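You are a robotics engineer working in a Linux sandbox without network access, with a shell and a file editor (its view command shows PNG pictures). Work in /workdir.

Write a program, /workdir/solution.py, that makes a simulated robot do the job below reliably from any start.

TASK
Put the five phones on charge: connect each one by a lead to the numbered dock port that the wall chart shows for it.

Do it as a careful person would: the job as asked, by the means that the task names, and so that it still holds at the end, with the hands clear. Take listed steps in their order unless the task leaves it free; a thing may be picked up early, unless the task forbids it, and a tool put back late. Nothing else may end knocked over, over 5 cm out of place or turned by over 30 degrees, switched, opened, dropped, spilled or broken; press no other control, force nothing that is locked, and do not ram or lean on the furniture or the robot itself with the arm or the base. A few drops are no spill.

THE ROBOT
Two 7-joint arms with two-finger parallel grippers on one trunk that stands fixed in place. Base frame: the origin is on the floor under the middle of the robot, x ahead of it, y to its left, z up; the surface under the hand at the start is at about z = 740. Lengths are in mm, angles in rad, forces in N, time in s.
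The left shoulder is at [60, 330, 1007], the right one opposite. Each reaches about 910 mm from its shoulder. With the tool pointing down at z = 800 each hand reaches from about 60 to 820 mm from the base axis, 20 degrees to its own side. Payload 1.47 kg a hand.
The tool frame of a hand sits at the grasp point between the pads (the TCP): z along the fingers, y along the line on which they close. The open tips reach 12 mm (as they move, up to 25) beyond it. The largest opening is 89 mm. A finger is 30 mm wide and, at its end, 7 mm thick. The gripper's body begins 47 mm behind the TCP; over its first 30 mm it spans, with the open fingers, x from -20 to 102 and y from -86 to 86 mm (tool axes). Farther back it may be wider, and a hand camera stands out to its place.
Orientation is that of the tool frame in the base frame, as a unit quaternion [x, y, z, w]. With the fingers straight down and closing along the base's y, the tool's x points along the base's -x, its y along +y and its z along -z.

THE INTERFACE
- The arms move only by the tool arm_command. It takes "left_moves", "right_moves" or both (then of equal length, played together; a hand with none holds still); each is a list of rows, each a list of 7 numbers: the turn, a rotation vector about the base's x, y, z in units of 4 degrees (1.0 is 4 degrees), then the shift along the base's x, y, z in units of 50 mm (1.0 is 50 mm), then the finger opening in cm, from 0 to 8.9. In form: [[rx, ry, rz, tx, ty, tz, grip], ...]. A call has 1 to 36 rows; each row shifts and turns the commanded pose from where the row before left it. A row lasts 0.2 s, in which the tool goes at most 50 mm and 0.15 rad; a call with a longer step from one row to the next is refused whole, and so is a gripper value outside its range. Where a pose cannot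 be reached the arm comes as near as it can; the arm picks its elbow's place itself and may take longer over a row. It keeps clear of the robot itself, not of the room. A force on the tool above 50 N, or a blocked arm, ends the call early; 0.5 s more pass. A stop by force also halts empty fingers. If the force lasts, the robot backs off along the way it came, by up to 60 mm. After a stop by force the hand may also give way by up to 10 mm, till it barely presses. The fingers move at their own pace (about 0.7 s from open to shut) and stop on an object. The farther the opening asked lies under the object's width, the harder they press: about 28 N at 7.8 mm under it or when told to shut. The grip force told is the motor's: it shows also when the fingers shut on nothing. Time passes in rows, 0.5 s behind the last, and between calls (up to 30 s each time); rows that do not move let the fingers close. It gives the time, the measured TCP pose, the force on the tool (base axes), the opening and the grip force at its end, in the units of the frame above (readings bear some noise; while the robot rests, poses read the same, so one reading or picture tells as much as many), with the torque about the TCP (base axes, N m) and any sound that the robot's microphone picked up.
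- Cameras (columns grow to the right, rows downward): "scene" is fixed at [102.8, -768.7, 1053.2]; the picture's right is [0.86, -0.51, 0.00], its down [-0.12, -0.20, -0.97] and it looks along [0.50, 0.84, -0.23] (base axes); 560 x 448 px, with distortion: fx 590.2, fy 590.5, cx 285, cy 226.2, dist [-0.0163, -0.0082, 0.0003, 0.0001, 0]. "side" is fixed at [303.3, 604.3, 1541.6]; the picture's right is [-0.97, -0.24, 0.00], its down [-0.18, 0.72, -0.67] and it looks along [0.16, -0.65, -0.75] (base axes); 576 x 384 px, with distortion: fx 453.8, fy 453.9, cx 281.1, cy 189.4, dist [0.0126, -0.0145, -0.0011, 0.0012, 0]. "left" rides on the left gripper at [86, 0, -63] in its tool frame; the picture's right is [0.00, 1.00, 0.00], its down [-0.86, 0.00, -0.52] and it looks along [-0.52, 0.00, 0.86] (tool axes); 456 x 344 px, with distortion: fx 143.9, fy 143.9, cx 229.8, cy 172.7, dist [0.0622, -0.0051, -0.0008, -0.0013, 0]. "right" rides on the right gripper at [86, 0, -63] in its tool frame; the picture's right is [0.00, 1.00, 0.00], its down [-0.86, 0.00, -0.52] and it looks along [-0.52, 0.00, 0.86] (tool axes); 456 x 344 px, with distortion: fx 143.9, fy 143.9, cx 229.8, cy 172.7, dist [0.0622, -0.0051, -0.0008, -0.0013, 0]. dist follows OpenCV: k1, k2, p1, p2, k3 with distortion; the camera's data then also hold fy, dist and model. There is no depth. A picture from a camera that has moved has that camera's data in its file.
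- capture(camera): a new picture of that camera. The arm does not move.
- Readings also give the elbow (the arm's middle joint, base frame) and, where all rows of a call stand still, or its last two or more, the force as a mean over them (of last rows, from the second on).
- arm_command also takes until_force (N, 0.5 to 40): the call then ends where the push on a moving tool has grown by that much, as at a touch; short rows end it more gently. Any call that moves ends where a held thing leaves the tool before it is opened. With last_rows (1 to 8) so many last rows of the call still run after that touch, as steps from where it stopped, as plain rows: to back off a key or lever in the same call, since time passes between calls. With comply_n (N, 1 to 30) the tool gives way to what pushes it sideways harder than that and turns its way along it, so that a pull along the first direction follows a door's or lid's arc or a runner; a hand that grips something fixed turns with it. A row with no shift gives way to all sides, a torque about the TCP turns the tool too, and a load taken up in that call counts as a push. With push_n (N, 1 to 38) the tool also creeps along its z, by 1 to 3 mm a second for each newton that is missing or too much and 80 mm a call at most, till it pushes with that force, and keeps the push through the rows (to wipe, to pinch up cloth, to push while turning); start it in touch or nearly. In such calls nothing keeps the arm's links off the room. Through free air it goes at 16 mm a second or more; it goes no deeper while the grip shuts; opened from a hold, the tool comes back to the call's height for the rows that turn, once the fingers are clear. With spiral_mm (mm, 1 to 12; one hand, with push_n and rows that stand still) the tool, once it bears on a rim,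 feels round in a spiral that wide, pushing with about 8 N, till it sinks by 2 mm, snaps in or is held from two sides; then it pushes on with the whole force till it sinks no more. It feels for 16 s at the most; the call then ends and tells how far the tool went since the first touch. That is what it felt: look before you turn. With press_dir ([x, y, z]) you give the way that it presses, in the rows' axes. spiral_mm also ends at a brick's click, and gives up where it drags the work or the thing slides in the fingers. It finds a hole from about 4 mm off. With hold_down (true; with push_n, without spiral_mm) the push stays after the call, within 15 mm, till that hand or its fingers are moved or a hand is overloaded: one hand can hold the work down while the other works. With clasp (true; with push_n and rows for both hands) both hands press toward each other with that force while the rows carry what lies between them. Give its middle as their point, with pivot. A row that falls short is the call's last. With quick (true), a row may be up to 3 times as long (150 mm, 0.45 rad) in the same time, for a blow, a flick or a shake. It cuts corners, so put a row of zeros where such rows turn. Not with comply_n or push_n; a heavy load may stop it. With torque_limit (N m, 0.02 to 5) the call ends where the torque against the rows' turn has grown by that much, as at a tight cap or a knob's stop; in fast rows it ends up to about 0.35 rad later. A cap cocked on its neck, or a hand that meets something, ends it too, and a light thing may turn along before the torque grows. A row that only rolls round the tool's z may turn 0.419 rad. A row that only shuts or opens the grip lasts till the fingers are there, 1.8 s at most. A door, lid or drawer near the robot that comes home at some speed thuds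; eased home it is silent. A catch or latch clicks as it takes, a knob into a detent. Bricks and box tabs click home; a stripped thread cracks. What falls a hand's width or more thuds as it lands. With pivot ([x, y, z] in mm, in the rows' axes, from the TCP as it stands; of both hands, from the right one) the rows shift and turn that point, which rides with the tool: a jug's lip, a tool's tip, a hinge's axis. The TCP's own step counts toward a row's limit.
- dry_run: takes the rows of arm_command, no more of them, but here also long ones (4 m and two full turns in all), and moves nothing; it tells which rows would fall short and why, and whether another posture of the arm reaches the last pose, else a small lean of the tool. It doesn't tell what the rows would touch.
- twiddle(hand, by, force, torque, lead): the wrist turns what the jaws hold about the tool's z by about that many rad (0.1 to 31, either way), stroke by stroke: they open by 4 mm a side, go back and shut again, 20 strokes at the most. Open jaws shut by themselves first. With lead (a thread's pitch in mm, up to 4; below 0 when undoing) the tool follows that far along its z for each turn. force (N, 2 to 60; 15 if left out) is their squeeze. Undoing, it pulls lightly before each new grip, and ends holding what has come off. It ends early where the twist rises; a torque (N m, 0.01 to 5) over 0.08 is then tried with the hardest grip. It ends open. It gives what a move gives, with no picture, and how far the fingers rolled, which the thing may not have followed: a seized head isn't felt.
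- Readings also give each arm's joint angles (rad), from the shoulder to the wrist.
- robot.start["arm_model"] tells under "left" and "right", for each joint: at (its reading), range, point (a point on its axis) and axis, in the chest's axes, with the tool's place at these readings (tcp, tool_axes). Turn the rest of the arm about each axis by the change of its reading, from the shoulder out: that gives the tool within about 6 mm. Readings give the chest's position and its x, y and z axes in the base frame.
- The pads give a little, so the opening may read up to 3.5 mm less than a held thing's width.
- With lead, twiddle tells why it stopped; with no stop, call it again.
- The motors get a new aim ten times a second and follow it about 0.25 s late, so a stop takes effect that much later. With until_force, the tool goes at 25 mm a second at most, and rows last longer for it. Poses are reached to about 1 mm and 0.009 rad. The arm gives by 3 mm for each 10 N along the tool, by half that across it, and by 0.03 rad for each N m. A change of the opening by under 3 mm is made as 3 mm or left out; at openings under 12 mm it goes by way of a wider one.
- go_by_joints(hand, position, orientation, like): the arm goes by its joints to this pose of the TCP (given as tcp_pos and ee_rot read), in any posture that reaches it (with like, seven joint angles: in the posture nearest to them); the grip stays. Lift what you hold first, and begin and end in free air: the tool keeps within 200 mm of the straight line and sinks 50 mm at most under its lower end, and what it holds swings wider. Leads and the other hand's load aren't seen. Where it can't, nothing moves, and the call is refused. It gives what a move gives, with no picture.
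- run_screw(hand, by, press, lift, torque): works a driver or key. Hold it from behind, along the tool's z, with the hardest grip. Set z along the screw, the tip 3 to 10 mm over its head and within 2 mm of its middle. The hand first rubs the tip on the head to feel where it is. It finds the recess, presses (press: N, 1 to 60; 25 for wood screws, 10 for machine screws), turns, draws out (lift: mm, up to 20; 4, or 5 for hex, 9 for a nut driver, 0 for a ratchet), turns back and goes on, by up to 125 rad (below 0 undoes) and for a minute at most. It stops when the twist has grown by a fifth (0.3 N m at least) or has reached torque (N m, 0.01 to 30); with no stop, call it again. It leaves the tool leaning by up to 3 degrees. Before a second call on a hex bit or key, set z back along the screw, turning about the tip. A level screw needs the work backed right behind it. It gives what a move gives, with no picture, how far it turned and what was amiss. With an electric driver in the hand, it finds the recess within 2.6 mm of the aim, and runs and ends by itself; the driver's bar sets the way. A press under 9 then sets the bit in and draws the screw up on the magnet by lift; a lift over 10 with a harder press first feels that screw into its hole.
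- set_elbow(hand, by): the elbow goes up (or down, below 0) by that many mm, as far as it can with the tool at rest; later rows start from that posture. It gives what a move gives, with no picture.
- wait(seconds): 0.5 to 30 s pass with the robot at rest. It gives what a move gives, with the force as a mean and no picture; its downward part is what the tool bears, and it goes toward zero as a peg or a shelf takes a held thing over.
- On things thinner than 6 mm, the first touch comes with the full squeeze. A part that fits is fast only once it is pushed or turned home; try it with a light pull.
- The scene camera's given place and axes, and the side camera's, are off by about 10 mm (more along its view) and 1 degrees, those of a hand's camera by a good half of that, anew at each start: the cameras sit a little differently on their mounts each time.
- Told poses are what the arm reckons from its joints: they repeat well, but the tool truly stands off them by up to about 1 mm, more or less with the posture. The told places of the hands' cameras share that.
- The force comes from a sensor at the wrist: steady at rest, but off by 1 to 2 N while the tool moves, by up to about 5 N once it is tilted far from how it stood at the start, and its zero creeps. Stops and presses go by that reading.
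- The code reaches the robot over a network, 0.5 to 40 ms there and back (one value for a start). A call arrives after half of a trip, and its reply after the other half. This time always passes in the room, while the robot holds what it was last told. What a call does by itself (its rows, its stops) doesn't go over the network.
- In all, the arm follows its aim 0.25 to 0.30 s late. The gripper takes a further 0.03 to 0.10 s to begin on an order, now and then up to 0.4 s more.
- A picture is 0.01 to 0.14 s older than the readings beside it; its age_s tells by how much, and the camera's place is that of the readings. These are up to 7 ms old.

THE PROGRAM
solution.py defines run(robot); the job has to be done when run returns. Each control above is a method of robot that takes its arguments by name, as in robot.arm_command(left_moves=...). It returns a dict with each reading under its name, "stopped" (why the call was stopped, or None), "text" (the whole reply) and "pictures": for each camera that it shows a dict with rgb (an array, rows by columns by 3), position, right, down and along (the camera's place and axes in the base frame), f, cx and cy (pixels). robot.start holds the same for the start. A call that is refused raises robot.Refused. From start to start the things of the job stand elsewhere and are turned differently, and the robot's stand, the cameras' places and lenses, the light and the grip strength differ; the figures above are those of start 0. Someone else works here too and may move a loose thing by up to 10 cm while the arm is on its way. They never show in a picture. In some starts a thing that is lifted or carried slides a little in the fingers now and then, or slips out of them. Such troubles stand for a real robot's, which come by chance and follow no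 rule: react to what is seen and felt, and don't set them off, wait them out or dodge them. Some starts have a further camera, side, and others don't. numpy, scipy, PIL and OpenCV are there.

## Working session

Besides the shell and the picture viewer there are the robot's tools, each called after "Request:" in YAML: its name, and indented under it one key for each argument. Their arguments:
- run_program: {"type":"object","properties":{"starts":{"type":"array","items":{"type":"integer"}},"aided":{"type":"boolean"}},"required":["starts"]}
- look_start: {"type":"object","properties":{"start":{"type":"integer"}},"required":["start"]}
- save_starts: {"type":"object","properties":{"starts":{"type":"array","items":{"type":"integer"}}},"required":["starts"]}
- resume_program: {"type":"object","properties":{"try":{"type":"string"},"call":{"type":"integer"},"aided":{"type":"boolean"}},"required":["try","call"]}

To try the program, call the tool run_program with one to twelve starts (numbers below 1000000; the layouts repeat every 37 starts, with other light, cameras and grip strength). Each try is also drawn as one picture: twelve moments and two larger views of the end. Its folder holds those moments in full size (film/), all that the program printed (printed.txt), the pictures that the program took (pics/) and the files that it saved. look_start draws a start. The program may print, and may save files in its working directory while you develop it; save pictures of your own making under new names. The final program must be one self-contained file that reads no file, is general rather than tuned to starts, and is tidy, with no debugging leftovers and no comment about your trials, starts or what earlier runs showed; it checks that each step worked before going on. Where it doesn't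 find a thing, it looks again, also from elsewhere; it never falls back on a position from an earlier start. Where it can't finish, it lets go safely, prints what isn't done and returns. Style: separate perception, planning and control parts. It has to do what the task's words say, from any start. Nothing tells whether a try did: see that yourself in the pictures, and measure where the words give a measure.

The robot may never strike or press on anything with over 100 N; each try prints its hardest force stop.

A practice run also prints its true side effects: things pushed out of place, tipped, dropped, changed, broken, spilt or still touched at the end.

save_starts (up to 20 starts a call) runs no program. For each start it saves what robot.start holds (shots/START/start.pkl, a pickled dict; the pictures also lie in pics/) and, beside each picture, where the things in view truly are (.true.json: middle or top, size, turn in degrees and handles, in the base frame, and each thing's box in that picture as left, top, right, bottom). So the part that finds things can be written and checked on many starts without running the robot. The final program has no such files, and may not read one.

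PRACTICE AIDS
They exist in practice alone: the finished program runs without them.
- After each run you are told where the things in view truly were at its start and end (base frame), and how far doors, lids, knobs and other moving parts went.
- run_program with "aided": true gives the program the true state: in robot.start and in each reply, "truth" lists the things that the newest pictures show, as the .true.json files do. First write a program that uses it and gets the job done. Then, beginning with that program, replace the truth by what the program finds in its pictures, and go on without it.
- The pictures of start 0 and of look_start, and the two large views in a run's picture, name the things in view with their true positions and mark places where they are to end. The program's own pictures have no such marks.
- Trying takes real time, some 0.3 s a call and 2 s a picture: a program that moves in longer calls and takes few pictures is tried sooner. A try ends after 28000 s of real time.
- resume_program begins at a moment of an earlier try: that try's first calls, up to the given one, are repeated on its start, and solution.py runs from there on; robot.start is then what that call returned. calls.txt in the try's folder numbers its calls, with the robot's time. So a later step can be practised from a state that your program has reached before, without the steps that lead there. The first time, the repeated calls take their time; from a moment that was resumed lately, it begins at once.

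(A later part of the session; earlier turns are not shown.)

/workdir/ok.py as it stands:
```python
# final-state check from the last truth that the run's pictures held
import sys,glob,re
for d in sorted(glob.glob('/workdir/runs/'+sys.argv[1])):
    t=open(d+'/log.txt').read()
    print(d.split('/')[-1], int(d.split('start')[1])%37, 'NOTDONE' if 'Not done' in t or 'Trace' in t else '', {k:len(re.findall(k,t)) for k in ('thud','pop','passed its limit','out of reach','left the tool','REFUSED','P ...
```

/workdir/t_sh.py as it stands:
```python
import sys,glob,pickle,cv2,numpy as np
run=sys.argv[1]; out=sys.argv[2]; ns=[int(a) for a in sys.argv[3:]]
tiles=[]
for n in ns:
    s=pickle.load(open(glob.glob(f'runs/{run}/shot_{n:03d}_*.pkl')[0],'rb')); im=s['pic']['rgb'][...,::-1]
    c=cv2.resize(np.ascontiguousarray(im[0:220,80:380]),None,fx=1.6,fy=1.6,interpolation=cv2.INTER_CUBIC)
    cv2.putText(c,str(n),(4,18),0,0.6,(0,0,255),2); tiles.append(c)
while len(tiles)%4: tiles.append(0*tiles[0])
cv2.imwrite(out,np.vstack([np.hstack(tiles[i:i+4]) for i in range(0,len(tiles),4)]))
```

Request:
run_program:
  starts: [322,328,309,332,333,343,359,360]
  aided: true

```text
start 322: the program ran to its end; ended at 979 s after 488 calls; force stops 0; side effects: none; picture: runs/044_start322/film.png
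truly, at the start (base frame, mm): white charging lead middle [259.0, 96.0, 742.0]; wide white plug middle [372.0, 129.0, 744.0], turned -87.0 degrees; slim white plug middle [375.0, 75.0, 744.0], turned -87.0 degrees; black charging lead middle [252.0, -88.0, 742.0]; wide black plug middle [370.0, -87.0, 744.0], turned -103.0 degrees; slim black plug middle [358.0, -140.0, 744.0], turned -103.0 degrees; purple charging lead middle [333.0, -108.0, 745.0]; wide purple plug middle [437.0, -57.0, 744.0], turned -77.0 degrees; slim purple plug middle [449.0, -110.0, 744.0], turned -77.0 degrees; pink charging lead middle [327.0, -212.0, 743.0]; wide pink plug middle [439.0, -175.0, 744.0], turned -86.0 degrees; slim pink plug middle [443.0, -229.0, 744.0], turned -86.0 degrees; grey charging lead middle [265.0, -239.0, 742.0]; wide grey plug middle [379.0, -209.0, 744.0], turned -89.0 degrees; round grey plug middle [385.0, -263.0, 744.0], turned -89.0 degrees; yellow cased phone middle [560.0, -267.0, 789.0], turned -90.0 degrees
truly, at the end (base frame, mm): white charging lead middle [393.0, 74.0, 760.0]; wide white plug middle [484.0, -7.0, 760.0], turned -90.0 degrees; slim white plug middle [488.0, 149.0, 789.0], turned -90.0 degrees; black charging lead middle [378.0, 15.0, 757.0]; wide black plug middle [484.0, 97.0, 760.0], turned -90.0 degrees; slim black plug middle [488.0, -59.0, 789.0], turned -90.0 degrees; purple charging lead middle [411.0, -84.0, 766.0]; wide purple plug middle [484.0, -215.0, 760.0], turned -90.0 degrees; slim purple plug middle [488.0, 45.0, 789.0], turned -90.0 degrees; pink charging lead middle [391.0, -231.0, 757.0]; wide pink plug middle [484.0, -319.0, 760.0], turned -91.0 degrees; slim pink plug middle [488.0, -163.0, 789.0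], turned -90.0 degrees; grey charging lead middle [385.0, -214.0, 753.0]; wide grey plug middle [484.0, -111.0, 759.0], turned -89.0 degrees; round grey plug middle [491.0, -267.0, 789.0], turned -90.0 degrees; cleaning putty pot middle [262.0, 449.0, 761.0], turned -90.0 degrees

start 328: the program ran to its end; ended at 2012 s after 1114 calls; force stops 0; side effects: none; picture: runs/044_start328/film.png
truly, at the start (base frame, mm): white charging lead middle [384.0, 377.0, 742.0]; wide white plug middle [505.0, 393.0, 744.0], turned -107.0 degrees; slim white plug middle [489.0, 342.0, 744.0], turned -107.0 degrees; black charging lead middle [374.0, 276.0, 742.0]; wide black plug middle [482.0, 230.0, 744.0], turned -126.0 degrees; slim black plug middle [450.0, 187.0, 744.0], turned -126.0 degrees; purple charging lead middle [352.0, 54.0, 743.0]; wide purple plug middle [438.0, 122.0, 744.0], turned -74.0 degrees; slim purple plug middle [476.0, 77.0, 744.0], turned -68.0 degrees; pink charging lead middle [356.0, 52.0, 745.0]; wide pink plug middle [468.0, 40.0, 744.0], turned 87.0 degrees; slim pink plug middle [454.0, -4.0, 744.0], turned 58.0 degrees; grey charging lead middle [367.0, -37.0, 743.0]; wide grey plug middle [474.0, -86.0, 744.0], turned -127.0 degrees; round grey plug middle [444.0, -132.0, 744.0], turned -127.0 degrees; yellow cased phone middle [610.0, -67.0, 789.0], turned -90.0 degrees
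truly, at the end (base frame, mm): white charging lead middle [451.0, 278.0, 765.0]; wide white plug middle [534.0, 194.0, 760.0], turned -91.0 degrees; slim white plug middle [538.0, 349.0, 789.0], turned -89.0 degrees; black charging lead middle [454.0, 121.0, 762.0]; wide black plug middle [534.0, -15.0, 760.0], turned -91.0 degrees; slim black plug middle [538.0, 245.0, 789.0], turned -88.0 degrees; purple charging lead middle [433.0, 99.0, 756.0]; wide purple plug middle [455.0, 176.0, 748.0], turned -70.0 degrees; slim purple plug middle [485.0, 147.0, 746.0], turned 79.0 degrees; pink charging lead middle [471.0, -15.0, 763.0]; wide pink plug middle [534.0, -118.0, 760.0], turned 88.0 degrees; slim pink plug middle [538.0, 37.0, 788.0], turned 90.0 degrees; grey charging lead middle [431.0, 9.0, 752.0]; wide grey plug middle [534.0, 89.0, 760.0], turned -89.0 degrees; round grey plug middle [541.0, -67.0, 789.0], turned -90.0 degrees; dust brush middle [312.0, 530.0, 784.0], turned -90.0 degrees

start 309: the program ran to its end; ended at 1221 s after 621 calls; force stops 0; side effects: none; picture: runs/044_start309/film.png
truly, at the start (base frame, mm): white charging lead middle [429.0, 227.0, 742.0]; wide white plug middle [539.0, 267.0, 744.0], turned -83.0 degrees; slim white plug middle [546.0, 214.0, 744.0], turned -83.0 degrees; black charging lead middle [414.0, 106.0, 742.0]; wide black plug middle [529.0, 85.0, 744.0], turned -114.0 degrees; slim black plug middle [508.0, 36.0, 744.0], turned -114.0 degrees; purple charging lead middle [413.0, -73.0, 742.0]; wide purple plug middle [517.0, -18.0, 744.0], turned -76.0 degrees; slim purple plug middle [531.0, -71.0, 744.0], turned -76.0 degrees; pink charging lead middle [387.0, -165.0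, 743.0]; wide pink plug middle [499.0, -124.0, 744.0], turned -82.0 degrees; slim pink plug middle [502.0, -177.0, 744.0], turned -86.0 degrees; grey charging lead middle [371.0, -235.0, 743.0]; wide grey plug middle [487.0, -230.0, 744.0], turned -96.0 degrees; round grey plug middle [484.0, -284.0, 744.0], turned -101.0 degrees; yellow cased phone middle [660.0, -217.0, 789.0], turned -90.0 degrees
truly, at the end (base frame, mm): white charging lead middle [493.0, 124.0, 760.0]; wide white plug middle [584.0, 43.0, 760.0], turned -90.0 degrees; slim white plug middle [588.0, 199.0, 789.0], turned -89.0 degrees; black charging lead middle [513.0, -34.0, 764.0]; wide black plug middle [584.0, -165.0, 760.0], turned -90.0 degrees; slim black plug middle [588.0, 95.0, 789.0], turned -90.0 degrees; purple charging lead middle [478.0, 64.0, 757.0]; wide purple plug middle [584.0, 147.0, 760.0], turned -90.0 degrees; slim purple plug middle [588.0, -9.0, 789.0], turned -90.0 degrees; pink charging lead middle [495.0, -178.0, 756.0]; wide pink plug middle [584.0, -269.0, 760.0], turned -91.0 degrees; slim pink plug middle [588.0, -113.0, 789.0], turned -90.0 degrees; grey charging lead middle [485.0, -162.0, 754.0]; wide grey plug middle [584.0, -61.0, 760.0], turned -89.0 degrees; round grey plug middle [592.0, -217.0, 789.0], turned -90.0 degrees; spray cap middle [362.0, 327.0, 754.0], turned -90.0 degrees

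start 332: the program ran to its end; ended at 1147 s after 590 calls; force stops 0; side effects: none; picture: runs/044_start332/film.png
truly, at the start (base frame, mm): white charging lead middle [305.0, 140.0, 743.0]; wide white plug middle [382.0, 228.0, 744.0], turned -53.0 degrees; slim white plug middle [414.0, 185.0, 744.0], turned -57.0 degrees; black charging lead middle [327.0, 77.0, 743.0]; wide black plug middle [432.0, 122.0, 744.0], turned -76.0 degrees; slim black plug middle [447.0, 72.0, 744.0], turned -81.0 degrees; purple charging lead middle [312.0, -30.0, 742.0]; wide purple plug middle [430.0, -24.0, 744.0], turned -101.0 degrees; slim purple plug middle [420.0, -78.0, 744.0], turned -101.0 degrees; pink charging lead middle [284.0, -155.0, 742.0]; wide pink plug middle [400.0, -135.0, 744.0], turned -93.0 degrees; slim pink plug middle [397.0, -189.0, 744.0], turned -93.0 degrees; grey charging lead middle [298.0, -315.0, 742.0]; wide grey plug middle [386.0, -236.0, 744.0], turned -62.0 degrees; round grey plug middle [416.0, -282.0, 744.0], turned -62.0 degrees; red cased phone middle [582.0, 95.0, 789.0], turned -90.0 degrees
truly, at the end (base frame, mm): white charging lead middle [393.0, 124.0, 760.0]; wide white plug middle [484.0, 43.0, 760.0], turned -90.0 degrees; slim white plug middle [488.0, 199.0, 789.0], turned -90.0 degrees; black charging lead middle [413.0, -32.0, 762.0]; wide black plug middle [484.0, -165.0, 760.0], turned -91.0 degrees; slim black plug middle [488.0, 95.0, 789.0], turned -89.0 degrees; purple charging lead middle [378.0, 64.0, 757.0]; wide purple plug middle [484.0, 147.0, 760.0], turned -90.0 degrees; slim purple plug middle [488.0, -9.0, 789.0], turned -90.0 degrees; pink charging lead middle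 [392.0, -170.0, 758.0]; wide pink plug middle [484.0, -269.0, 760.0], turned -91.0 degrees; slim pink plug middle [488.0, -113.0, 789.0], turned -90.0 degrees; grey charging lead middle [384.0, -161.0, 754.0]; wide grey plug middle [484.0, -61.0, 760.0], turned -90.0 degrees; round grey plug middle [491.0, -217.0, 789.0], turned -90.0 degrees; cleaning putty pot middle [262.0, 499.0, 761.0], turned -90.0 degrees

start 333: the program ran to its end; ended at 1135 s after 587 calls; force stops 0; side effects: none; picture: runs/044_start333/film.png
truly, at the start (base frame, mm): white charging lead middle [311.0, 241.0, 743.0]; wide white plug middle [423.0, 270.0, 744.0], turned -85.0 degrees; slim white plug middle [426.0, 218.0, 744.0], turned -97.0 degrees; black charging lead middle [311.0, 187.0, 743.0]; wide black plug middle [427.0, 170.0, 744.0], turned -106.0 degrees; slim black plug middle [407.0, 120.0, 744.0], turned -110.0 degrees; purple charging lead middle [302.0, 41.0, 742.0]; wide purple plug middle [419.0, 25.0, 744.0], turned -111.0 degrees; slim purple plug middle [399.0, -26.0, 744.0], turned -111.0 degrees; pink charging lead middle [334.0, -109.0, 742.0]; wide pink plug middle [447.0, -76.0, 744.0], turned -87.0 degrees; slim pink plug middle [450.0, -130.0, 744.0], turned -87.0 degrees; grey charging lead middle [267.0, -177.0, 742.0]; wide grey plug middle [383.0, -153.0, 744.0], turned -91.0 degrees; round grey plug middle [385.0, -207.0, 744.0], turned -91.0 degrees; screen spray middle [262.0, 317.0, 793.0], turned -90.0 degrees
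truly, at the end (base frame, mm): white charging lead middle [393.0, 175.0, 760.0]; wide white plug middle [484.0, 93.0, 760.0], turned -90.0 degrees; slim white plug middle [488.0, 249.0, 789.0], turned -90.0 degrees; black charging lead middle [414.0, 17.0, 763.0]; wide black plug middle [484.0, -115.0, 760.0], turned -91.0 degrees; slim black plug middle [488.0, 145.0, 789.0], turned -90.0 degrees; purple charging lead middle [378.0, 115.0, 758.0]; wide purple plug middle [484.0, 197.0, 760.0], turned -90.0 degrees; slim purple plug middle [488.0, 41.0, 789.0], turned -90.0 degrees; pink charging lead middle [393.0, -120.0, 758.0]; wide pink plug middle [484.0, -219.0, 760.0], turned -91.0 degrees; slim pink plug middle [488.0, -63.0, 789.0], turned -90.0 degrees; grey charging lead middle [384.0, -112.0, 754.0]; wide grey plug middle [484.0, -11.0, 760.0], turned -90.0 degrees; round grey plug middle [492.0, -167.0, 789.0], turned -90.0 degrees; swab tube middle [262.0, 483.0, 780.0], turned -90.0 degrees

start 343: the program ran to its end; ended at 2350 s after 1177 calls; force stops 0; side effects: none; picture: runs/044_start343/film.png
truly, at the start (base frame, mm): white charging lead middle [348.0, 118.0, 743.0]; wide white plug middle [463.0, 141.0, 745.0], turned -91.0 degrees; slim white plug middle [461.0, 92.0, 744.0], turned -91.0 degrees; black charging lead middle [416.0, 121.0, 743.0]; wide black plug middle [530.0, 96.0, 744.0], turned -113.0 degrees; slim black plug middle [508.0, 46.0, 744.0], turned -115.0 degrees; purple charging lead middle [436.0, -43.0, 743.0]; wide purple plug middle [536.0, -15.0, 744.0], turned -68.0 degrees; slim purple plug middle [556.0, -65.0, 744.0], turned -68.0 degrees; pink charging lead middle [367.0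, -84.0, 742.0]; wide pink plug middle [473.0, -31.0, 744.0], turned -77.0 degrees; slim pink plug middle [485.0, -84.0, 744.0], turned -77.0 degrees; grey charging lead middle [371.0, -303.0, 742.0]; wide grey plug middle [445.0, -212.0, 744.0], turned -53.0 degrees; round grey plug middle [482.0, -253.0, 744.0], turned -53.0 degrees; screen spray middle [362.0, 267.0, 793.0], turned -90.0 degrees
truly, at the end (base frame, mm): white charging lead middle [496.0, 120.0, 760.0]; wide white plug middle [584.0, 43.0, 760.0], turned -90.0 degrees; slim white plug middle [588.0, 199.0, 789.0], turned -90.0 degrees; black charging lead middle [512.0, -35.0, 761.0]; wide black plug middle [584.0, -165.0, 760.0], turned -90.0 degrees; slim black plug middle [588.0, 95.0, 789.0], turned -89.0 degrees; purple charging lead middle [483.0, 88.0, 757.0]; wide purple plug middle [584.0, 147.0, 760.0], turned -90.0 degrees; slim purple plug middle [588.0, -9.0, 789.0], turned -90.0 degrees; pink charging lead middle [492.0, -171.0, 758.0]; wide pink plug middle [584.0, -269.0, 760.0], turned -91.0 degrees; slim pink plug middle [588.0, -113.0, 789.0], turned -90.0 degrees; grey charging lead middle [484.0, -161.0, 754.0]; wide grey plug middle [584.0, -61.0, 760.0], turned -89.0 degrees; round grey plug middle [591.0, -217.0, 789.0], turned -90.0 degrees; swab tube middle [362.0, 433.0, 780.0], turned -90.0 degrees

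start 359: the program ran to its end; ended at 944 s after 483 calls; force stops 0; side effects: none; picture: runs/044_start359/film.png
truly, at the start (base frame, mm): white charging lead middle [259.0, 96.0, 742.0]; wide white plug middle [372.0, 129.0, 744.0], turned -87.0 degrees; slim white plug middle [375.0, 75.0, 744.0], turned -87.0 degrees; black charging lead middle [253.0, -88.0, 742.0]; wide black plug middle [370.0, -87.0, 744.0], turned -103.0 degrees; slim black plug middle [358.0, -140.0, 744.0], turned -103.0 degrees; purple charging lead middle [333.0, -108.0, 745.0]; wide purple plug middle [437.0, -57.0, 744.0], turned -77.0 degrees; slim purple plug middle [449.0, -110.0, 744.0], turned -77.0 degrees; pink charging lead middle [327.0, -212.0, 743.0]; wide pink plug middle [439.0, -175.0, 744.0], turned -86.0 degrees; slim pink plug middle [443.0, -229.0, 744.0], turned -86.0 degrees; grey charging lead middle [266.0, -239.0, 742.0]; wide grey plug middle [379.0, -209.0, 744.0], turned -89.0 degrees; round grey plug middle [385.0, -263.0, 744.0], turned -89.0 degrees; screen spray middle [262.0, 217.0, 793.0], turned -90.0 degrees
truly, at the end (base frame, mm): white charging lead middle [393.0, 74.0, 760.0]; wide white plug middle [484.0, -7.0, 760.0], turned -90.0 degrees; slim white plug middle [488.0, 149.0, 789.0], turned -89.0 degrees; black charging lead middle [378.0, 14.0, 757.0]; wide black plug middle [484.0, 97.0, 760.0], turned -90.0 degrees; slim black plug middle [488.0, -59.0, 789.0], turned -90.0 degrees; purple charging lead middle [411.0, -84.0, 767.0]; wide purple plug middle [484.0, -215.0, 760.0], turned -91.0 degrees; slim purple plug middle [488.0, 45.0, 789.0], turned -89.0 degrees; pink charging lead middle [391.0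, -231.0, 758.0]; wide pink plug middle [484.0, -319.0, 760.0], turned -91.0 degrees; slim pink plug middle [488.0, -163.0, 789.0], turned -90.0 degrees; grey charging lead middle [385.0, -214.0, 754.0]; wide grey plug middle [484.0, -111.0, 760.0], turned -89.0 degrees; round grey plug middle [492.0, -267.0, 789.0], turned -90.0 degrees; cleaning putty pot middle [262.0, 449.0, 761.0], turned -90.0 degrees

start 360: the program ran to its end; ended at 1320 s after 666 calls; force stops 0; side effects: none; picture: runs/044_start360/film.png
truly, at the start (base frame, mm): white charging lead middle [376.0, 148.0, 743.0]; wide white plug middle [453.0, 238.0, 744.0], turned -54.0 degrees; slim white plug middle [483.0, 193.0, 744.0], turned -54.0 degrees; black charging lead middle [349.0, 65.0, 743.0]; wide black plug middle [436.0, 144.0, 745.0], turned -61.0 degrees; slim black plug middle [462.0, 97.0, 744.0], turned -62.0 degrees; purple charging lead middle [363.0, -12.0, 742.0]; wide purple plug middle [474.0, 28.0, 744.0], turned -84.0 degrees; slim purple plug middle [480.0, -26.0, 744.0], turned -84.0 degrees; pink charging lead middle [363.0, -166.0, 742.0]; wide pink plug middle [447.0, -83.0, 744.0], turned -62.0 degrees; slim pink plug middle [475.0, -129.0, 744.0], turned -56.0 degrees; grey charging lead middle [285.0, -205.0, 742.0]; wide grey plug middle [395.0, -165.0, 744.0], turned -79.0 degrees; round grey plug middle [406.0, -209.0, 744.0], turned -76.0 degrees; screen spray middle [312.0, 317.0, 793.0], turned -90.0 degrees
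truly, at the end (base frame, mm): white charging lead middle [443.0, 174.0, 760.0]; wide white plug middle [534.0, 93.0, 760.0], turned -90.0 degrees; slim white plug middle [538.0, 248.0, 789.0], turned -89.0 degrees; black charging lead middle [463.0, 16.0, 764.0]; wide black plug middle [534.0, -115.0, 760.0], turned -90.0 degrees; slim black plug middle [538.0, 145.0, 789.0], turned -89.0 degrees; purple charging lead middle [428.0, 115.0, 757.0]; wide purple plug middle [534.0, 197.0, 759.0], turned -90.0 degrees; slim purple plug middle [538.0, 41.0, 789.0], turned -90.0 degrees; pink charging lead middle [442.0, -131.0, 757.0]; wide pink plug middle [534.0, -219.0, 760.0], turned -91.0 degrees; slim pink plug middle [538.0, -63.0, 789.0], turned -90.0 degrees; grey charging lead middle [435.0, -114.0, 754.0]; wide grey plug middle [534.0, -11.0, 760.0], turned -89.0 degrees; round grey plug middle [541.0, -167.0, 789.0], turned -90.0 degrees; swab tube middle [312.0, 483.0, 780.0], turned -90.0 degrees
```

```bash
cd /workdir && python ok.py '044*' && python sm.py '044*' | cut -c1-200 | grep -v '^TANGLE'
```

```text
044_start309 13  {'out of reach': 1}
044_start322 26  {}
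044_start328 32 NOTDONE {'left the tool': 1, 'PUSH ': 6}
044_start332 36  {}
044_start333 0  {}
044_start343 10  {'out of reach': 1}
044_start359 26  {}
044_start360 27  {}
== 044_start309
S16
 blw[-125 208]#24 bls#25 puw#26 pus#27 piw#28 pis#29 grw#30 grr#31 S32
 pis[-55 -40.4]#40 grw[-105 -86.4]#41
piS [-55 -98.8] #42 I [-66 -44] 15 0.84 RELAY to [-55 -118.8] rest -0.1 w 12.5 SWAPPED
 grw[-55 -40.4]#43 pis[-105 -74.4]#44
grW [-55 -98.8] #45 I [-55 -41] 5 0.76 RELAY to [-65 -106.8] rest 0.0 w 16.1 SWAPPED
 pis#46 S47
 grR#55 piS#56
piW [-125 0] #57 #58 I [-73 7] 13 0.81 RELAY to [-125 0] rest -0.2 w 16.1
 grW#59
piW #60 #61 I [-102 38] 9 0.89 RELAY to [-115 4] CORD [-201 7] rest -0.0 w 1.9 c 8 S62
 pus#66 pus[-62 64]#67
puS [-72 52] #68 I [-62 63.7] 2 0.8
 piW#69 puS#70 blS#71 puW#72
blW #73 I [-97 235] 37 0.87 GRIP rest -0.0 w 16.1 SEATED (0, 0) [8.6 -0 -0.4] !!#552 left hand out of reach, approached as fa
 whS#74 whW#75
REAL 1497 cpu 72
== 044_start322
S16
 whw#24 whs#25 puw[-125 208]#26 pus#27 blw#28 bls#29 piw#30 pis#31 grw#32 grr#33 S34
 grR#42 piS#43 piw[-125 0]#44 grW#45
piW #46 #47 I [-104 41] 7 0.85 GRIP rest 0.0 w 15.9 run [-75.1 -7.5] SEATED (0, 0) [8 -0.2 -0.2]
blS #48 I [-63 58] -5 0.77 GRIP rest 0.0 w 12.6 SEATED (0, 1.4) [6.9 -0.1 0.1]
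 puS#49 blW#50
puW #51 #52 I [-98 233] 16 0.81 GRIP rest 0.1 w 15.9 SEATED (0, 0) [8.6 0.3 -0.4]
 whS#53 whW#54
REAL 1333 cpu 52
== 044_start328
S16
 blw[-125 208]#24
grW [-72 -114.2] #25 I [-74 -173] -37 0.72 err [-0 -3] 0 RELAY to [-72 -134.2] rest 0.1 w 16.0
grR [-72 -155.8] #26 I [-104 -219] -38 0.6 err [-0 -3] 1 RELAY to [-72 -167.8] rest 0.1 w 8.8
 bls#27 puw#28 pus#29
piW [-72 0] #30 I [-78 -46] -17 0.78 err [-0 -1] -180 RELAY to [-72 0] rest 0.1 w 16.0
piS [-72 -52] #31 #32 I [-102 -66] -54 0.75 err [0 -2.2] -180 RELAY to [-72 -52] rest 0.2 w 12.4
 grw#33 whw#34 whs#35 S36
 grR#44
piS #45 I [-72 -50] -21 0.77 err [-0 -2] -180 GRIP rest 0.1 w 12.4 SEATED (0, 0) [6.1 0.3 0.8]
piW #46 #47 I [-43 -0] 41 0.87 err [-0 -0] -179 GRIP rest -0.1 w 16.0 SEATED (0, 0) [5.8 -0 -0.5]
grW #48 I [-54 -94] 12 0.7 RELAY to [-62 -140] rest -0.2 w 16.0 c 4 run [18]
grW #49 I [-52 -133] -4 0.76 RELAY to [-132 -152] CORD [-154 -143] rest 0.3 w 2.0 S50
grW #54 I [-135 -132] 15 0.76 GRIP rest 0.0 w 16.0 run [-32 0] SEATED (0, 0) [6.1 0.2 0.3]
puW [-72 104] #55 #56 I [-27 64] 77 0.8 err [-0 0] 5 [738.0, 760.0] S57
puW [-72 104] #61 I [-27 64] 77 0.78 err [0 0] 5 [738.0, 760.0] S62
puW [-72 104] #66 I [-27 64] 77 0.79 err [-0 0] 5 [738.0, 760.0] RELAY to [-72 104] CORD [-36 28.3] rest 3.7 w 2.9 c 79 S67
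 blS#71
whS #72 I [-71 274] 1 0.86
 blw[-125 208]#73 whS#74
puS [-72 52] #75 I [-22 105] 48 0.85 err [-0 -0] -179 [739.0, 753.0] RELAY to [-72 57.1] CORD [-45 78] rest 0.4 w 2.3 S76
 whW#80
blW #81 I [-109 224] 43 0.91 GRIP rest -0.3 w 5.6 run [-82.9 -8.2] S82
 blW#86
puS #87 I [-70 68] 22 0.78 err [0 -0.5] 179 [738.0, 753.0] GRIP rest 0.4 w 11.2 PUSH rim (-2.8, 0) [-2.9 -3.3 0.1] PUSH jammed (0, 0) [-3.4 -0.4 0.6] PUSH jammed (-2.8, 0) [-3.5 -4.3 -3.6] S88
puS #92 I [-77 71] 18 0.68 err [0 -0] 178 [739.0, 754.0] RELAY to [-72 52] rest 0.2 w 7.9 c 14 run [24 -0] S93
puS #97 I [-64 58.5] 6 EDGE 0.89 err [-0 -0] 179 [739.0, 754.0] RELAY to [-92 44] rest 0.2 w 7.9 c 8
puS #98 I [-86 69] 20 0.73 err [1 -0] 179 [739.0, 754.0] RELAY to [-91 40] rest 8.4 w 18.7 c 64 run [30] S99
puS #103 I [-86 69] 20 0.77 err [1 -0.3] 179 [739.0, 754.0] GRIP rest 0.1 w 10.8 run [30 0] S104
puS #108 I [-72 70] 14 0.79 err [0 -0] 179 [739.0, 753.0] GRIP rest 0.3 w 11.2 run [12 0] PUSH jammed (0, -1.4) [-4 -0.3 -1.6] S109
puS #113 I [-60 40] -17 0.83 err [0 -0] -180 [739.0, 752.0] GRIP rest -0.0 w 12.8 !!#956 stopped in row 11 (left hand): the held S114
puS #118 I [-53 51.3] -5 0.86 err [0 0] -180 [739.0, 752.0] GRIP rest 0.1 w 12.8 PUSH rim (-2.8, 0) [-3.5 -2.2 0.2] S119
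puS #123 I [-53 54] -16 0.85 err [0 0] -180 [739.0, 751.0] GRIP rest 0.1 w 12.8 PUSH jammed (0, 1.4) [-2.8 -1 -1.8] S124
Stopped: GiveUp('dev abort') Not seen to be home: whS. Not seen to be home: whW. Not seen to be home: blS. Not seen to be home: blW. Not done: puS. Not done: puW. Not seen to be home: piS. Not seen to
REAL 2825 cpu 96
== 044_start332
S16
 puw[-62 96]#24 pus#25 piw#26 pis#27 grw#28 grr#29 whw#30 whs#31 blw[-115 204]#32 bls#33 S34
 whs[-45 292.4]#42
blW [-110 262.4] #43 #44 I [-97 210] -9 0.89 RELAY to [-105 226.4] rest 0.2 w 16.0
whS [-55 214.8] #45 I [-50 288] 21 0.93 RELAY to [-65 194.8] rest 0.0 w 12.4 SWAPPED
 blw[-45 292.4]#46 whs[-115 242.4]#47
blW [-55 214.8] #48 I [-45 292] 11 0.88 RELAY to [-75 210.8] rest 0.2 w 16.0 SWAPPED
 whs#49 S50
grR #58 I [-72 -156] 3 0.6 err [3 0.6] 0 GRIP rest -0.1 w 8.8 SEATED (0, 0) [13.8 0.3 0.6]
 piS#59
piW #60 #61 I [-64 6] 6 0.84 GRIP rest -0.2 w 16.0 SEATED (0, 0) [8.1 -0.3 0.5]
 grW#62 puS#63 blS#64
blW [-125 208] #65 #66 I [-61 218] 4 0.89 RELAY to [-125 208] rest 0.0 w 16.0
 puW#67
blW #68 #69 I [-84 254] 27 0.93 GRIP rest 0.0 w 16.0 c 1 run [-12 -0] SEATED (0, 0) [8.7 0.6 0.3]
 whS#70
whW #71 #72 I [-82 330] 20 0.95 GRIP rest 0.0 w 16.0 SEATED (0, 0) [6.8 0.3 0.2]
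REAL 1476 cpu 69
== 044_start333
S16
 puw#24 pus#25 piw#26 pis#27 whw#28 whs#29 grw#30 grr#31 blw[-125 208]#32
blS [-72 156] #33 #34 I [-117 145] -21 0.88 RELAY to [-72 156] rest 0.0 w 12.5 S35
 whs[-45 292.4]#43
blW [-110 262.4] #44 #45 I [-94 216] -29 0.86 RELAY to [-105 242.4] rest 0.0 w 16.0
whS [-55 214.8] #46 #47 I [-59 288] 15 0.92 RELAY to [-55 210.8] rest 0.3 w 12.8 SWAPPED
 blw[-45 292.4]#48 whs[-115 254.4]#49
blW [-55 214.8] #50 I [-44 291] 2 0.89 RELAY to [-65 210.8] rest -0.1 w 16.0 SWAPPED
 whs#51 blw[-125 216]#52 S53
 grR#61 piS#62 piW#63 grW#64 puS#65 blS#66 puW#67
blW #68 #69 I [-99 238] 35 0.89 GRIP rest 0.1 w 16.0 SEATED (0, 0) [9.1 0.5 0.3]
 whS#70 whW#71
REAL 1427 cpu 70
== 044_start343
S16
whS [-72 188.2] #24 I [-136 152] -1 0.91 RELAY to [-62 196.2] rest 0.1 w 12.8 run [18]
whW [-72 328] #25 I [-133 203] -14 0.9 [740.0, 751.0] RELAY to [-125 243.5] CORD [-228 211] rest 0.1 w 2.8 S26
piS [-72 -52] #30 I [-112 -22] 14 0.88 RELAY to [-72 -52] rest 0.4 w 12.4 run [-38.5]
 grw#31 bls[-118 143]#32 puw#33 pus[-138 65]#34 grr#35 piw#36 pus#37 bls[-108 141]#38
blS [-98 150] #39 I [-107 141] -2 0.89
blS [-98 149] #40 I [-107 141] -2 0.89
whW [-72 328] #41 I [-124 235] -5 0.93 [740.0, 750.0] RELAY to [-72 328] rest 0.1 w 16.0
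 whs#42 blw[-125 208]#43 S44 blw[-125 212]#48 S49
 whs[-45 292.4]#57 blw[-105 242.4]#58
whS [-55 214.8] #59 I [-47 291.7] 11 0.93 RELAY to [-55 210.8] rest 0.0 w 12.4 SWAPPED
 whw[-55 343.6]#60
blW [-110 317.6] #61 I [-85 240] 9 0.92 RELAY to [-105 289.6] FLIP rest 0.0 w 16.0
whW [-55 281.2] #62 #63 I [-67 338] 15 0.94 RELAY to [-55 261.2] rest -0.1 w 16.0 SWAPPED
 whs[-55 223.6]#64 bls[-115 193.6]#65
whS [-55 161.2] #66 I [-63 222] 1 0.94 RELAY to [-65 161.2] rest 0.1 w 12.4 SWAPPED
 bls[-55 195.6]#67 whw[-115 233.6]#68
blS [-55 269.2] #69 I [-65 197] 2 0.89 RELAY to [-45 285.2] rest 0.1 w 12.4 SWAPPED
blW [-72 328] #70 #71 I [-82 305] 36 0.92 RELAY to [-72 328] rest 0.1 w 16.0
whW [-125 208] #72 I [-87 233] -27 0.9 RELAY to [-115 212] rest 0.0 w 16.0 run [6 -0] S73
 whs#77 S78
 bls[-45 296.4]#86 whw[-105 214.4]#87
blS [-55 214.8] #88 #89 I [-54 284] 36 0.89 RELAY to [-45 190.8] rest 0.1 w 12.4 SWAPPED
 whw[-45 296.4]#90 bls[-105 226.4]#91
whW [-55 214.8] #92 I [-52 294] -2 0.95 [739.0, 751.0] RELAY to [-55 194.8] rest 0.3 w 16.0 SWAPPED
blS [-72 276] #93 I [-95 223] 13 0.86 RELAY to [-72 276] rest 0.1 w 12.4 run [24]
whW [-125 208] #94 #95 I [-83 194] -56 0.87 RELAY to [-115 228] rest -0.2 w 16.0
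whW [-125 208] #96 #97 I [-91 218] -15 0.93 [739.0, 751.0] RELAY to [-115 228] rest 0.0 w 16.0
whW [-125 208] #98 I [-107 226] -14 0.9 [739.0, 751.0]
whW [-125 212] #99 I [-107 225] -14 0.93 [739.0, 751.0] S100
whW [-55 187.6] #108 I [-107 226] -14 0.93 [739.0, 751.0] RELAY to [-45 187.6] rest -0.2 w 16.0
 bls[-105 261.6]#109
whW [-55 269.2] #110 #111 I [-71 198] -8 0.93 RELAY to [-45 285.2] rest 0.0 w 16.0 SWAPPED
whW [-55 260.4] #112 I [-46 284] 6 0.95 [740.0, 750.0]
blW [-110 286.4] #113 I [-94 317] 25 0.91 RELAY to [-105 322.4] FLIP rest 0.1 w 16.0
whW [-55 322.8] #114 I [-55 285] 11 0.94 RELAY to [-55 358.8] rest 0.1 w 16.0 SWAPPED
 bls[-55 223.6]#115 whs[-115 193.6]#116
blS [-55 161.2] #117 #118 I [-68 225] -1 0.89 RELAY to [-65 157.2] rest 0.0 w 12.4 SWAPPED
whS [-55 187.6] #119 #120 I [-87 175.6] -25 0.93 RELAY to [-45 191.6] rest 0.2 w 12.4 run [-30.5]
blW [-110 221.6] #121 I [-90 323] 39 0.95 RELAY to [-105 249.6] rest -0.2 w 16.0 run [-32 -0.4]
whS [-55 269.2] #122 I [-44 190] -20 0.91 RELAY to [-55 281.2] rest -0.1 w 12.4 SWAPPED
blW [-125 208] #123 I [-98 253] 21 0.93 RELAY to [-125 208] rest -0.1 w 16.0 run [-48 -0.7]
whW [-72 328] #124 #125 I [-38 369] 36 0.55 RELAY to [-72 328] rest -0.2 w 16.0 run [-35 0] S126
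 grR#134 piS#135 piW#136 grW#137 puS#138 blS#139
puW #140 I [-69 107] 8 0.85
 blw[-125 208]#141 puW#142
blW #143 #144 I [-66 268] 25 0.93 GRIP rest -0.1 w 16.0 run [-18 0] SEATED (0, 0) [8.9 0.5 0.1] !!#1099 left hand out of reach, approached as fa
 whS#145
whW #146 I [-36 326] 3 0.95 GRIP rest -0.1 w 16.0 SEATED (0, 1.4) [8.1 0.3 -0]
REAL 2764 cpu 167
== 044_start359
S16
 whw#24 whs#25 puw[-125 208]#26 pus#27 blw#28 bls#29 piw#30 pis#31 grw#32 grr#33 S34
 grR#42 piS#43 piw[-125 0]#44 grW#45
piW #46 #47 I [-104 41] 6 0.93 GRIP rest -0.1 w 16.1 c 1 run [-74.9 -8.5] SEATED (0, 0) [9.1 0 -0.2]
 blS#48 puS#49 blW#50
puW #51 #52 I [-97 235] 18 0.8 GRIP rest -0.1 w 16.1 SEATED (0, 0) [7.1 -0.5 0.6]
 whS#53 whW#54
REAL 1307 cpu 54
== 044_start360
S16
grW [-72 -142.7] #24 I [-152 -155] 10 0.81 RELAY to [-62 -158.7] rest 0.1 w 16.0 run [-32 -0]
 whw#25 whs#26
blW [-125 208] #27 #28 I [-125 232] 32 0.95 [740.0, 751.0] RELAY to [-115 204] rest -0.1 w 16.0 c 12 run [-44 0.2]
 bls#29 puw#30 pus#31 piw[-125 0]#32 pis#33
grW [-72 -104] #34 #35 I [-89 -148] -22 0.81 RELAY to [-72 -104] rest 0.1 w 16.0
 grr#36 S37 whs#41 S42
blW [-55 187.6] #50 I [-113 206] 4 0.83 [740.0, 750.0] RELAY to [-55 195.6] rest 0.1 w 16.0
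 whs[-115 225.6]#51
blW [-55 269.2] #52 #53 I [-78 193] -2 0.8 RELAY to [-55 269.2] rest 0.3 w 16.0 SWAPPED
 whs[-55 187.6]#54 blw[-115 221.6]#55
whS [-55 269.2] #56 I [-59 186] 6 0.92 RELAY to [-55 273.2] rest 0.0 w 12.4 SWAPPED
 whw#57
blW [-125 208] #58 I [-113 221] -3 0.82 RELAY to [-125 204] rest 0.0 w 16.0 c 1 run [24 -0] S59
 grR#67 piS#68 grW#69
piW #70 #71 I [-100 38] 9 0.88 S72
puS [-72 52] #76 I [-69 53.1] 8 0.78 RELAY to [-62 68] rest -0.1 w 12.4 run [12 -0]
puS [-72 52] #77 I [-61 69.4] 10 0.89 [745.0, 756.0] RELAY to [-122 72] rest 0.0 w 12.4 run [18]
piW #78 I [-87 61] 17 0.86 GRIP rest 0.0 w 16.0 c 12 SEATED (0, 0) [8.4 -0.4 -0.3]
 puS#79 blS#80 puW#81 blW#82 whS#83 whW#84
REAL 1676 cpu 86
```

```bash
cd /workdir && grep -h '^TANGLE\|^STATE' runs/044_start328/log.txt | cut -c1-330 | head -24; for d in runs/*; do n=${d##*start}; if [ $((n % 37)) -eq 32 ]; then echo $d $(wc -l < $d/calls.txt) $(grep -h '^TANGLE' $d/log.txt 2>/dev/null | tr '\n' ';' | cut -c1-260); fi; done; python t_sh.py 044_start328 tmp/a.png 16 20 21 28 30 31 33 37 42 45 46 48
```

```text
TANGLE pi/pu:166,128 pi/pu:284,128 pi/pu:360,342 pi/pu:84,350 gr/pu:241,238 pu/gr:296,178?
STATE whS -58,251,-18 | whW -43,304,-16 | blS -99,97,-36 | blW -66,141,-36 | puS -74,-13,20<pi | puW -112,31,16<pi | piS -95,-93,-32 WRONG(array([-95.6, -94. ,   3.9]), 148.0) | piW -81,-49,-2 WRONG(array([-81.2, -50.1,   3.9]), 177.0) | grR -105,-220,-38 | grW -76,-174,-36
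STATE whS -59,253,-16 | whW -43,304,-16 | blS -98,98,-36 WRONG(array([-99.7,  98.1,   3.9]), -23.0) | blW -124,207,-0 | puS -74,-13,20<pi | puW -112,32,14<pi | piS -95,-93,-32 WRONG(array([-95.6, -94. ,   3.9]), 148.0) | piW -81,-49,-2 WRONG(array([-81.2, -50.1,   3.9]), 177.0) | grR -105,-220,-38 | grW -76,-174,-36
STATE whS -59,253,-16 | whW -43,304,-16 | blS -98,98,-36 WRONG(array([-99.7,  98.1,   3.9]), -23.0) | blW -124,207,-0 | puS -74,-13,20<pi | puW -112,32,14<pi | piS -95,-92,-32 WRONG(array([-95.6, -94. ,   3.9]), 148.0) | piW -81,-49,-2 WRONG(array([-81.2, -50.1,   3.9]), 177.0) | grR -105,-220,-38 | grW -72,-135,-0
STATE whS -59,253,-16 | whW -43,304,-16 | blS -98,98,-36 WRONG(array([-99.7,  98.1,   3.9]), -23.0) | blW -124,207,-0 | puS -74,-13,20<pi | puW -112,32,14<pi | piS -95,-92,-32 WRONG(array([-95.6, -94. ,   3.9]), 148.0) | piW -81,-49,-2 WRONG(array([-81.2, -50.1,   3.9]), 177.0) | grR -73,-168,0 | grW -70,-133,-6
STATE whS -59,253,-16 | whW -43,304,-16 | blS -72,155,0 | blW -126,208,2 | puS -73,-11,20<pi | puW -111,33,16<pi | piS -95,-92,-32 WRONG(array([-95.6, -94. ,   3.9]), 148.0) | piW -81,-49,-2 WRONG(array([-81.2, -50.1,   3.9]), 177.0) | grR -73,-168,0 | grW -70,-133,-6
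STATE whS -59,253,-16 | whW -43,304,-16 | blS -73,155,2 | blW -126,208,2 | puS -73,-12,20<pi | puW -72,104,0<pi WRONG(array([-71.7, 101.8,   3.9]), 22.0) | piS -95,-91,-32 WRONG(array([-96.6, -91.9,   3.9]), 145.0) | piW -81,-48,-4 WRONG(array([-81.2, -50.1,   3.9]), 177.0) | grR -73,-168,0 | grW -70,-133,-6
STATE whS -59,253,-16 | whW -43,304,-16 | blS -73,155,2 | blW -126,208,2 | puS -72,52,-0<pi WRONG(array([-68.2,  50.8,   3.9]), 20.0) | puW -73,103,24<pi | piS -96,-92,-36 WRONG(array([-99.5, -83.9,   3.9]), 134.0) | piW -81,-50,-4 WRONG(array([-79.1, -48.1,   3.9]), 163.0) | grR -73,-168,0 | grW -70,-134,-12
STATE whS -59,253,-16 | whW -43,304,-16 | blS -73,155,2 | blW -126,208,2 | puS -68,52,20<pi | puW -73,103,24<pi | piS -98,-82,-46 WRONG(array([-104.3,  -67.9,    3.9]), 126.0) | piW -73,1,-0 WRONG(array([-72.7,  -0.2,   3.9]), -180.0) | grR -73,-168,0 | grW -70,-133,-14
STATE whS -59,253,-16 | whW -43,304,-16 | blS -73,155,2 | blW -126,208,2 | puS -68,53,28<pi | puW -73,103,24<pi | piS -72,-52,-0 WRONG(array([-73.2, -52.2,   3.9]), 159.0) | piW -73,1,0 WRONG(array([-71.7,  -0.2,   3.9]), -176.0) | grR -73,-168,0 | grW -70,-133,-14
STATE whS -59,253,-16 | whW -43,304,-16 | blS -73,155,2 | blW -126,208,2 | puS -68,53,28<pi | puW -73,103,24<pi | piS -72,-50,-20 WRONG(array([-73.2, -52.2,   3.9]), 159.0) | piW -73,1,0 WRONG(array([-71.7,  -0.2,   3.9]), -176.0) | grR -73,-168,0 | grW -71,-104,0
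STATE whS -58,252,-18 | whW -72,328,-0 | blS -73,155,2 | blW -123,209,-2 | puS -68,53,28<pi | puW -73,103,24<pi | piS -72,-50,-20 WRONG(array([-73.2, -52.2,   3.9]), 159.0) | piW -73,1,0 WRONG(array([-71.7,  -0.2,   3.9]), -176.0) | grR -73,-168,0 | grW -71,-104,0
TANGLE pi/pu:188,182 pi/pu:252,182 pi/pu:122,318 pi/pu:317,318
STATE whS -73,276,2 | whW -73,329,0 | blS -72,156,2 | blW -123,209,0 | puS -67,52,24<pi | puW -73,103,24<pi | piS -72,-50,-20 WRONG(array([-73.2, -52.2,   3.9]), 159.0) | piW -72,1,4 WRONG(array([-71.7,  -0.2,   3.9]), -176.0) | grR -73,-167,-2 | grW -71,-104,-2
STATE whS -73,276,2 | whW -73,329,0 | blS -72,156,2 | blW -123,209,0 | puS -67,52,24<pi | puW -73,103,24<pi | piS -72,-51,-20 WRONG(array([-73.2, -52.2,   3.9]), 159.0) | piW -72,1,4 WRONG(array([-71.7,  -0.2,   3.9]), -176.0) | grW -71,-103,2 WRONG(array([ -64.7, -100.3,    3.9]), 1.0)
STATE whS -73,276,2 | whW -73,329,0 | blS -72,156,2 | blW -123,209,0 | puS -68,52,24<pi WRONG(array([-59.2,  53.7,   3.9]), 50.0) | puW -73,103,24<pi WRONG(array([-74.7,  97.9,   3.9]), 44.0) | piW -73,1,6 WRONG(array([-43.7,  -1.5,   3.9]), -138.0) | grW -64,-99,0
STATE whS -73,276,2 | whW -73,329,0 | blS -72,156,2 | blW -123,209,0 | puS -61,55,54<pi WRONG(array([-55.1,  55.7,   3.9]), 69.0) | puW -77,98,46<pi WRONG(array([-83.9,  80.9,   3.9]), 64.0) | grW -64,-99,0 WRONG(array([-55.6, -96.3,   3.9]), 11.0)
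STATE whS -73,276,2 | whW -73,329,0 | blS -72,156,2 | blW -123,209,0 | puS -61,55,54<pi WRONG(array([-56.2,  47.7,   3.9]), 72.0) | puW -77,98,46<pi WRONG(array([-84.9,  76. ,   3.9]), 67.0) | grW -61,-140,0 WRONG(array([ -54. , -134.4,    3.9]), -4.0)
STATE whS -72,276,2 | whW -73,328,0 | blS -72,155,2 | blW -123,208,-2 | puS -56,48,72<pi | puW -86,75,68<pi | grW -137,-131,18
STATE whS -72,276,2 | whW -73,328,0 | blS -72,155,2 | blW -123,208,-2 | puS -56,48,72<pi WRONG(array([ -9.6, 112.2,   5.9]), -102.0) | puW -86,75,68<pi WRONG(array([-28. ,  64.4,   8.9]), 82.0)
STATE whS -73,276,2 | whW -74,328,0 | blS -73,155,2 | blW -123,208,0 | puS -41,19,-114<pi WRONG(array([ -9.6, 112.2,   5.9]), -102.0) | puW -27,65,76<pi
STATE whS -72,276,2 | whW -72,328,0 | blS -72,155,2 | blW -123,208,0 | puS -41,19,-110<pi WRONG(array([ -9.6, 112.2,   5.9]), -102.0) | puW -27,65,76<pi
STATE whS -72,276,2 | whW -73,328,0 | blS -72,155,2 | blW -123,208,0 | puS -24,105,48<pi WRONG(array([-22.7, 104.3,   5.9]), -131.0) | puW -93,110,46<pi
STATE whS -72,276,2 | whW -73,328,0 | blW -124,208,0 WRONG(array([-96.4, 232.1,   3.9]), 32.0) | puS -23,105,48<pi WRONG(array([-22.7, 104.3,   5.9]), -131.0) | puW -93,110,46<pi
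runs/011_start69 62
runs/014_start32 436
runs/027_start180 466 TANGLE pi/pu:165,129 pi/pu:285,129 pi/pu:360,344 pi/pu:86,350? pu/gr:238,240? pu/gr:296,180?;TANGLE pi/pu:189,179 pi/pu:253,179 pi/pu:119,322 pi/pu:323,322;
runs/030_start291 546
runs/042_start328 932 TANGLE pi/pu:164,127 pi/pu:286,128 pi/pu:360,340 pi/pu:85,348 gr/pu:238,239 gr/pu:178,292?;TANGLE wh/bl:197,253? bl/wh:235,216 wh/pu:134,381 wh/pu:188,94 wh/pu:254,147 wh/pu:310,316 wh/pi:58,428 wh/pi:106,46 wh/pi:312,328 wh/pi:312,116 pu/pi:226,196 pu/pi:226,
runs/044_start328 1114 TANGLE pi/pu:166,128 pi/pu:284,128 pi/pu:360,342 pi/pu:84,350 gr/pu:241,238 pu/gr:296,178?;TANGLE pi/pu:188,182 pi/pu:252,182 pi/pu:122,318 pi/pu:317,318;
```

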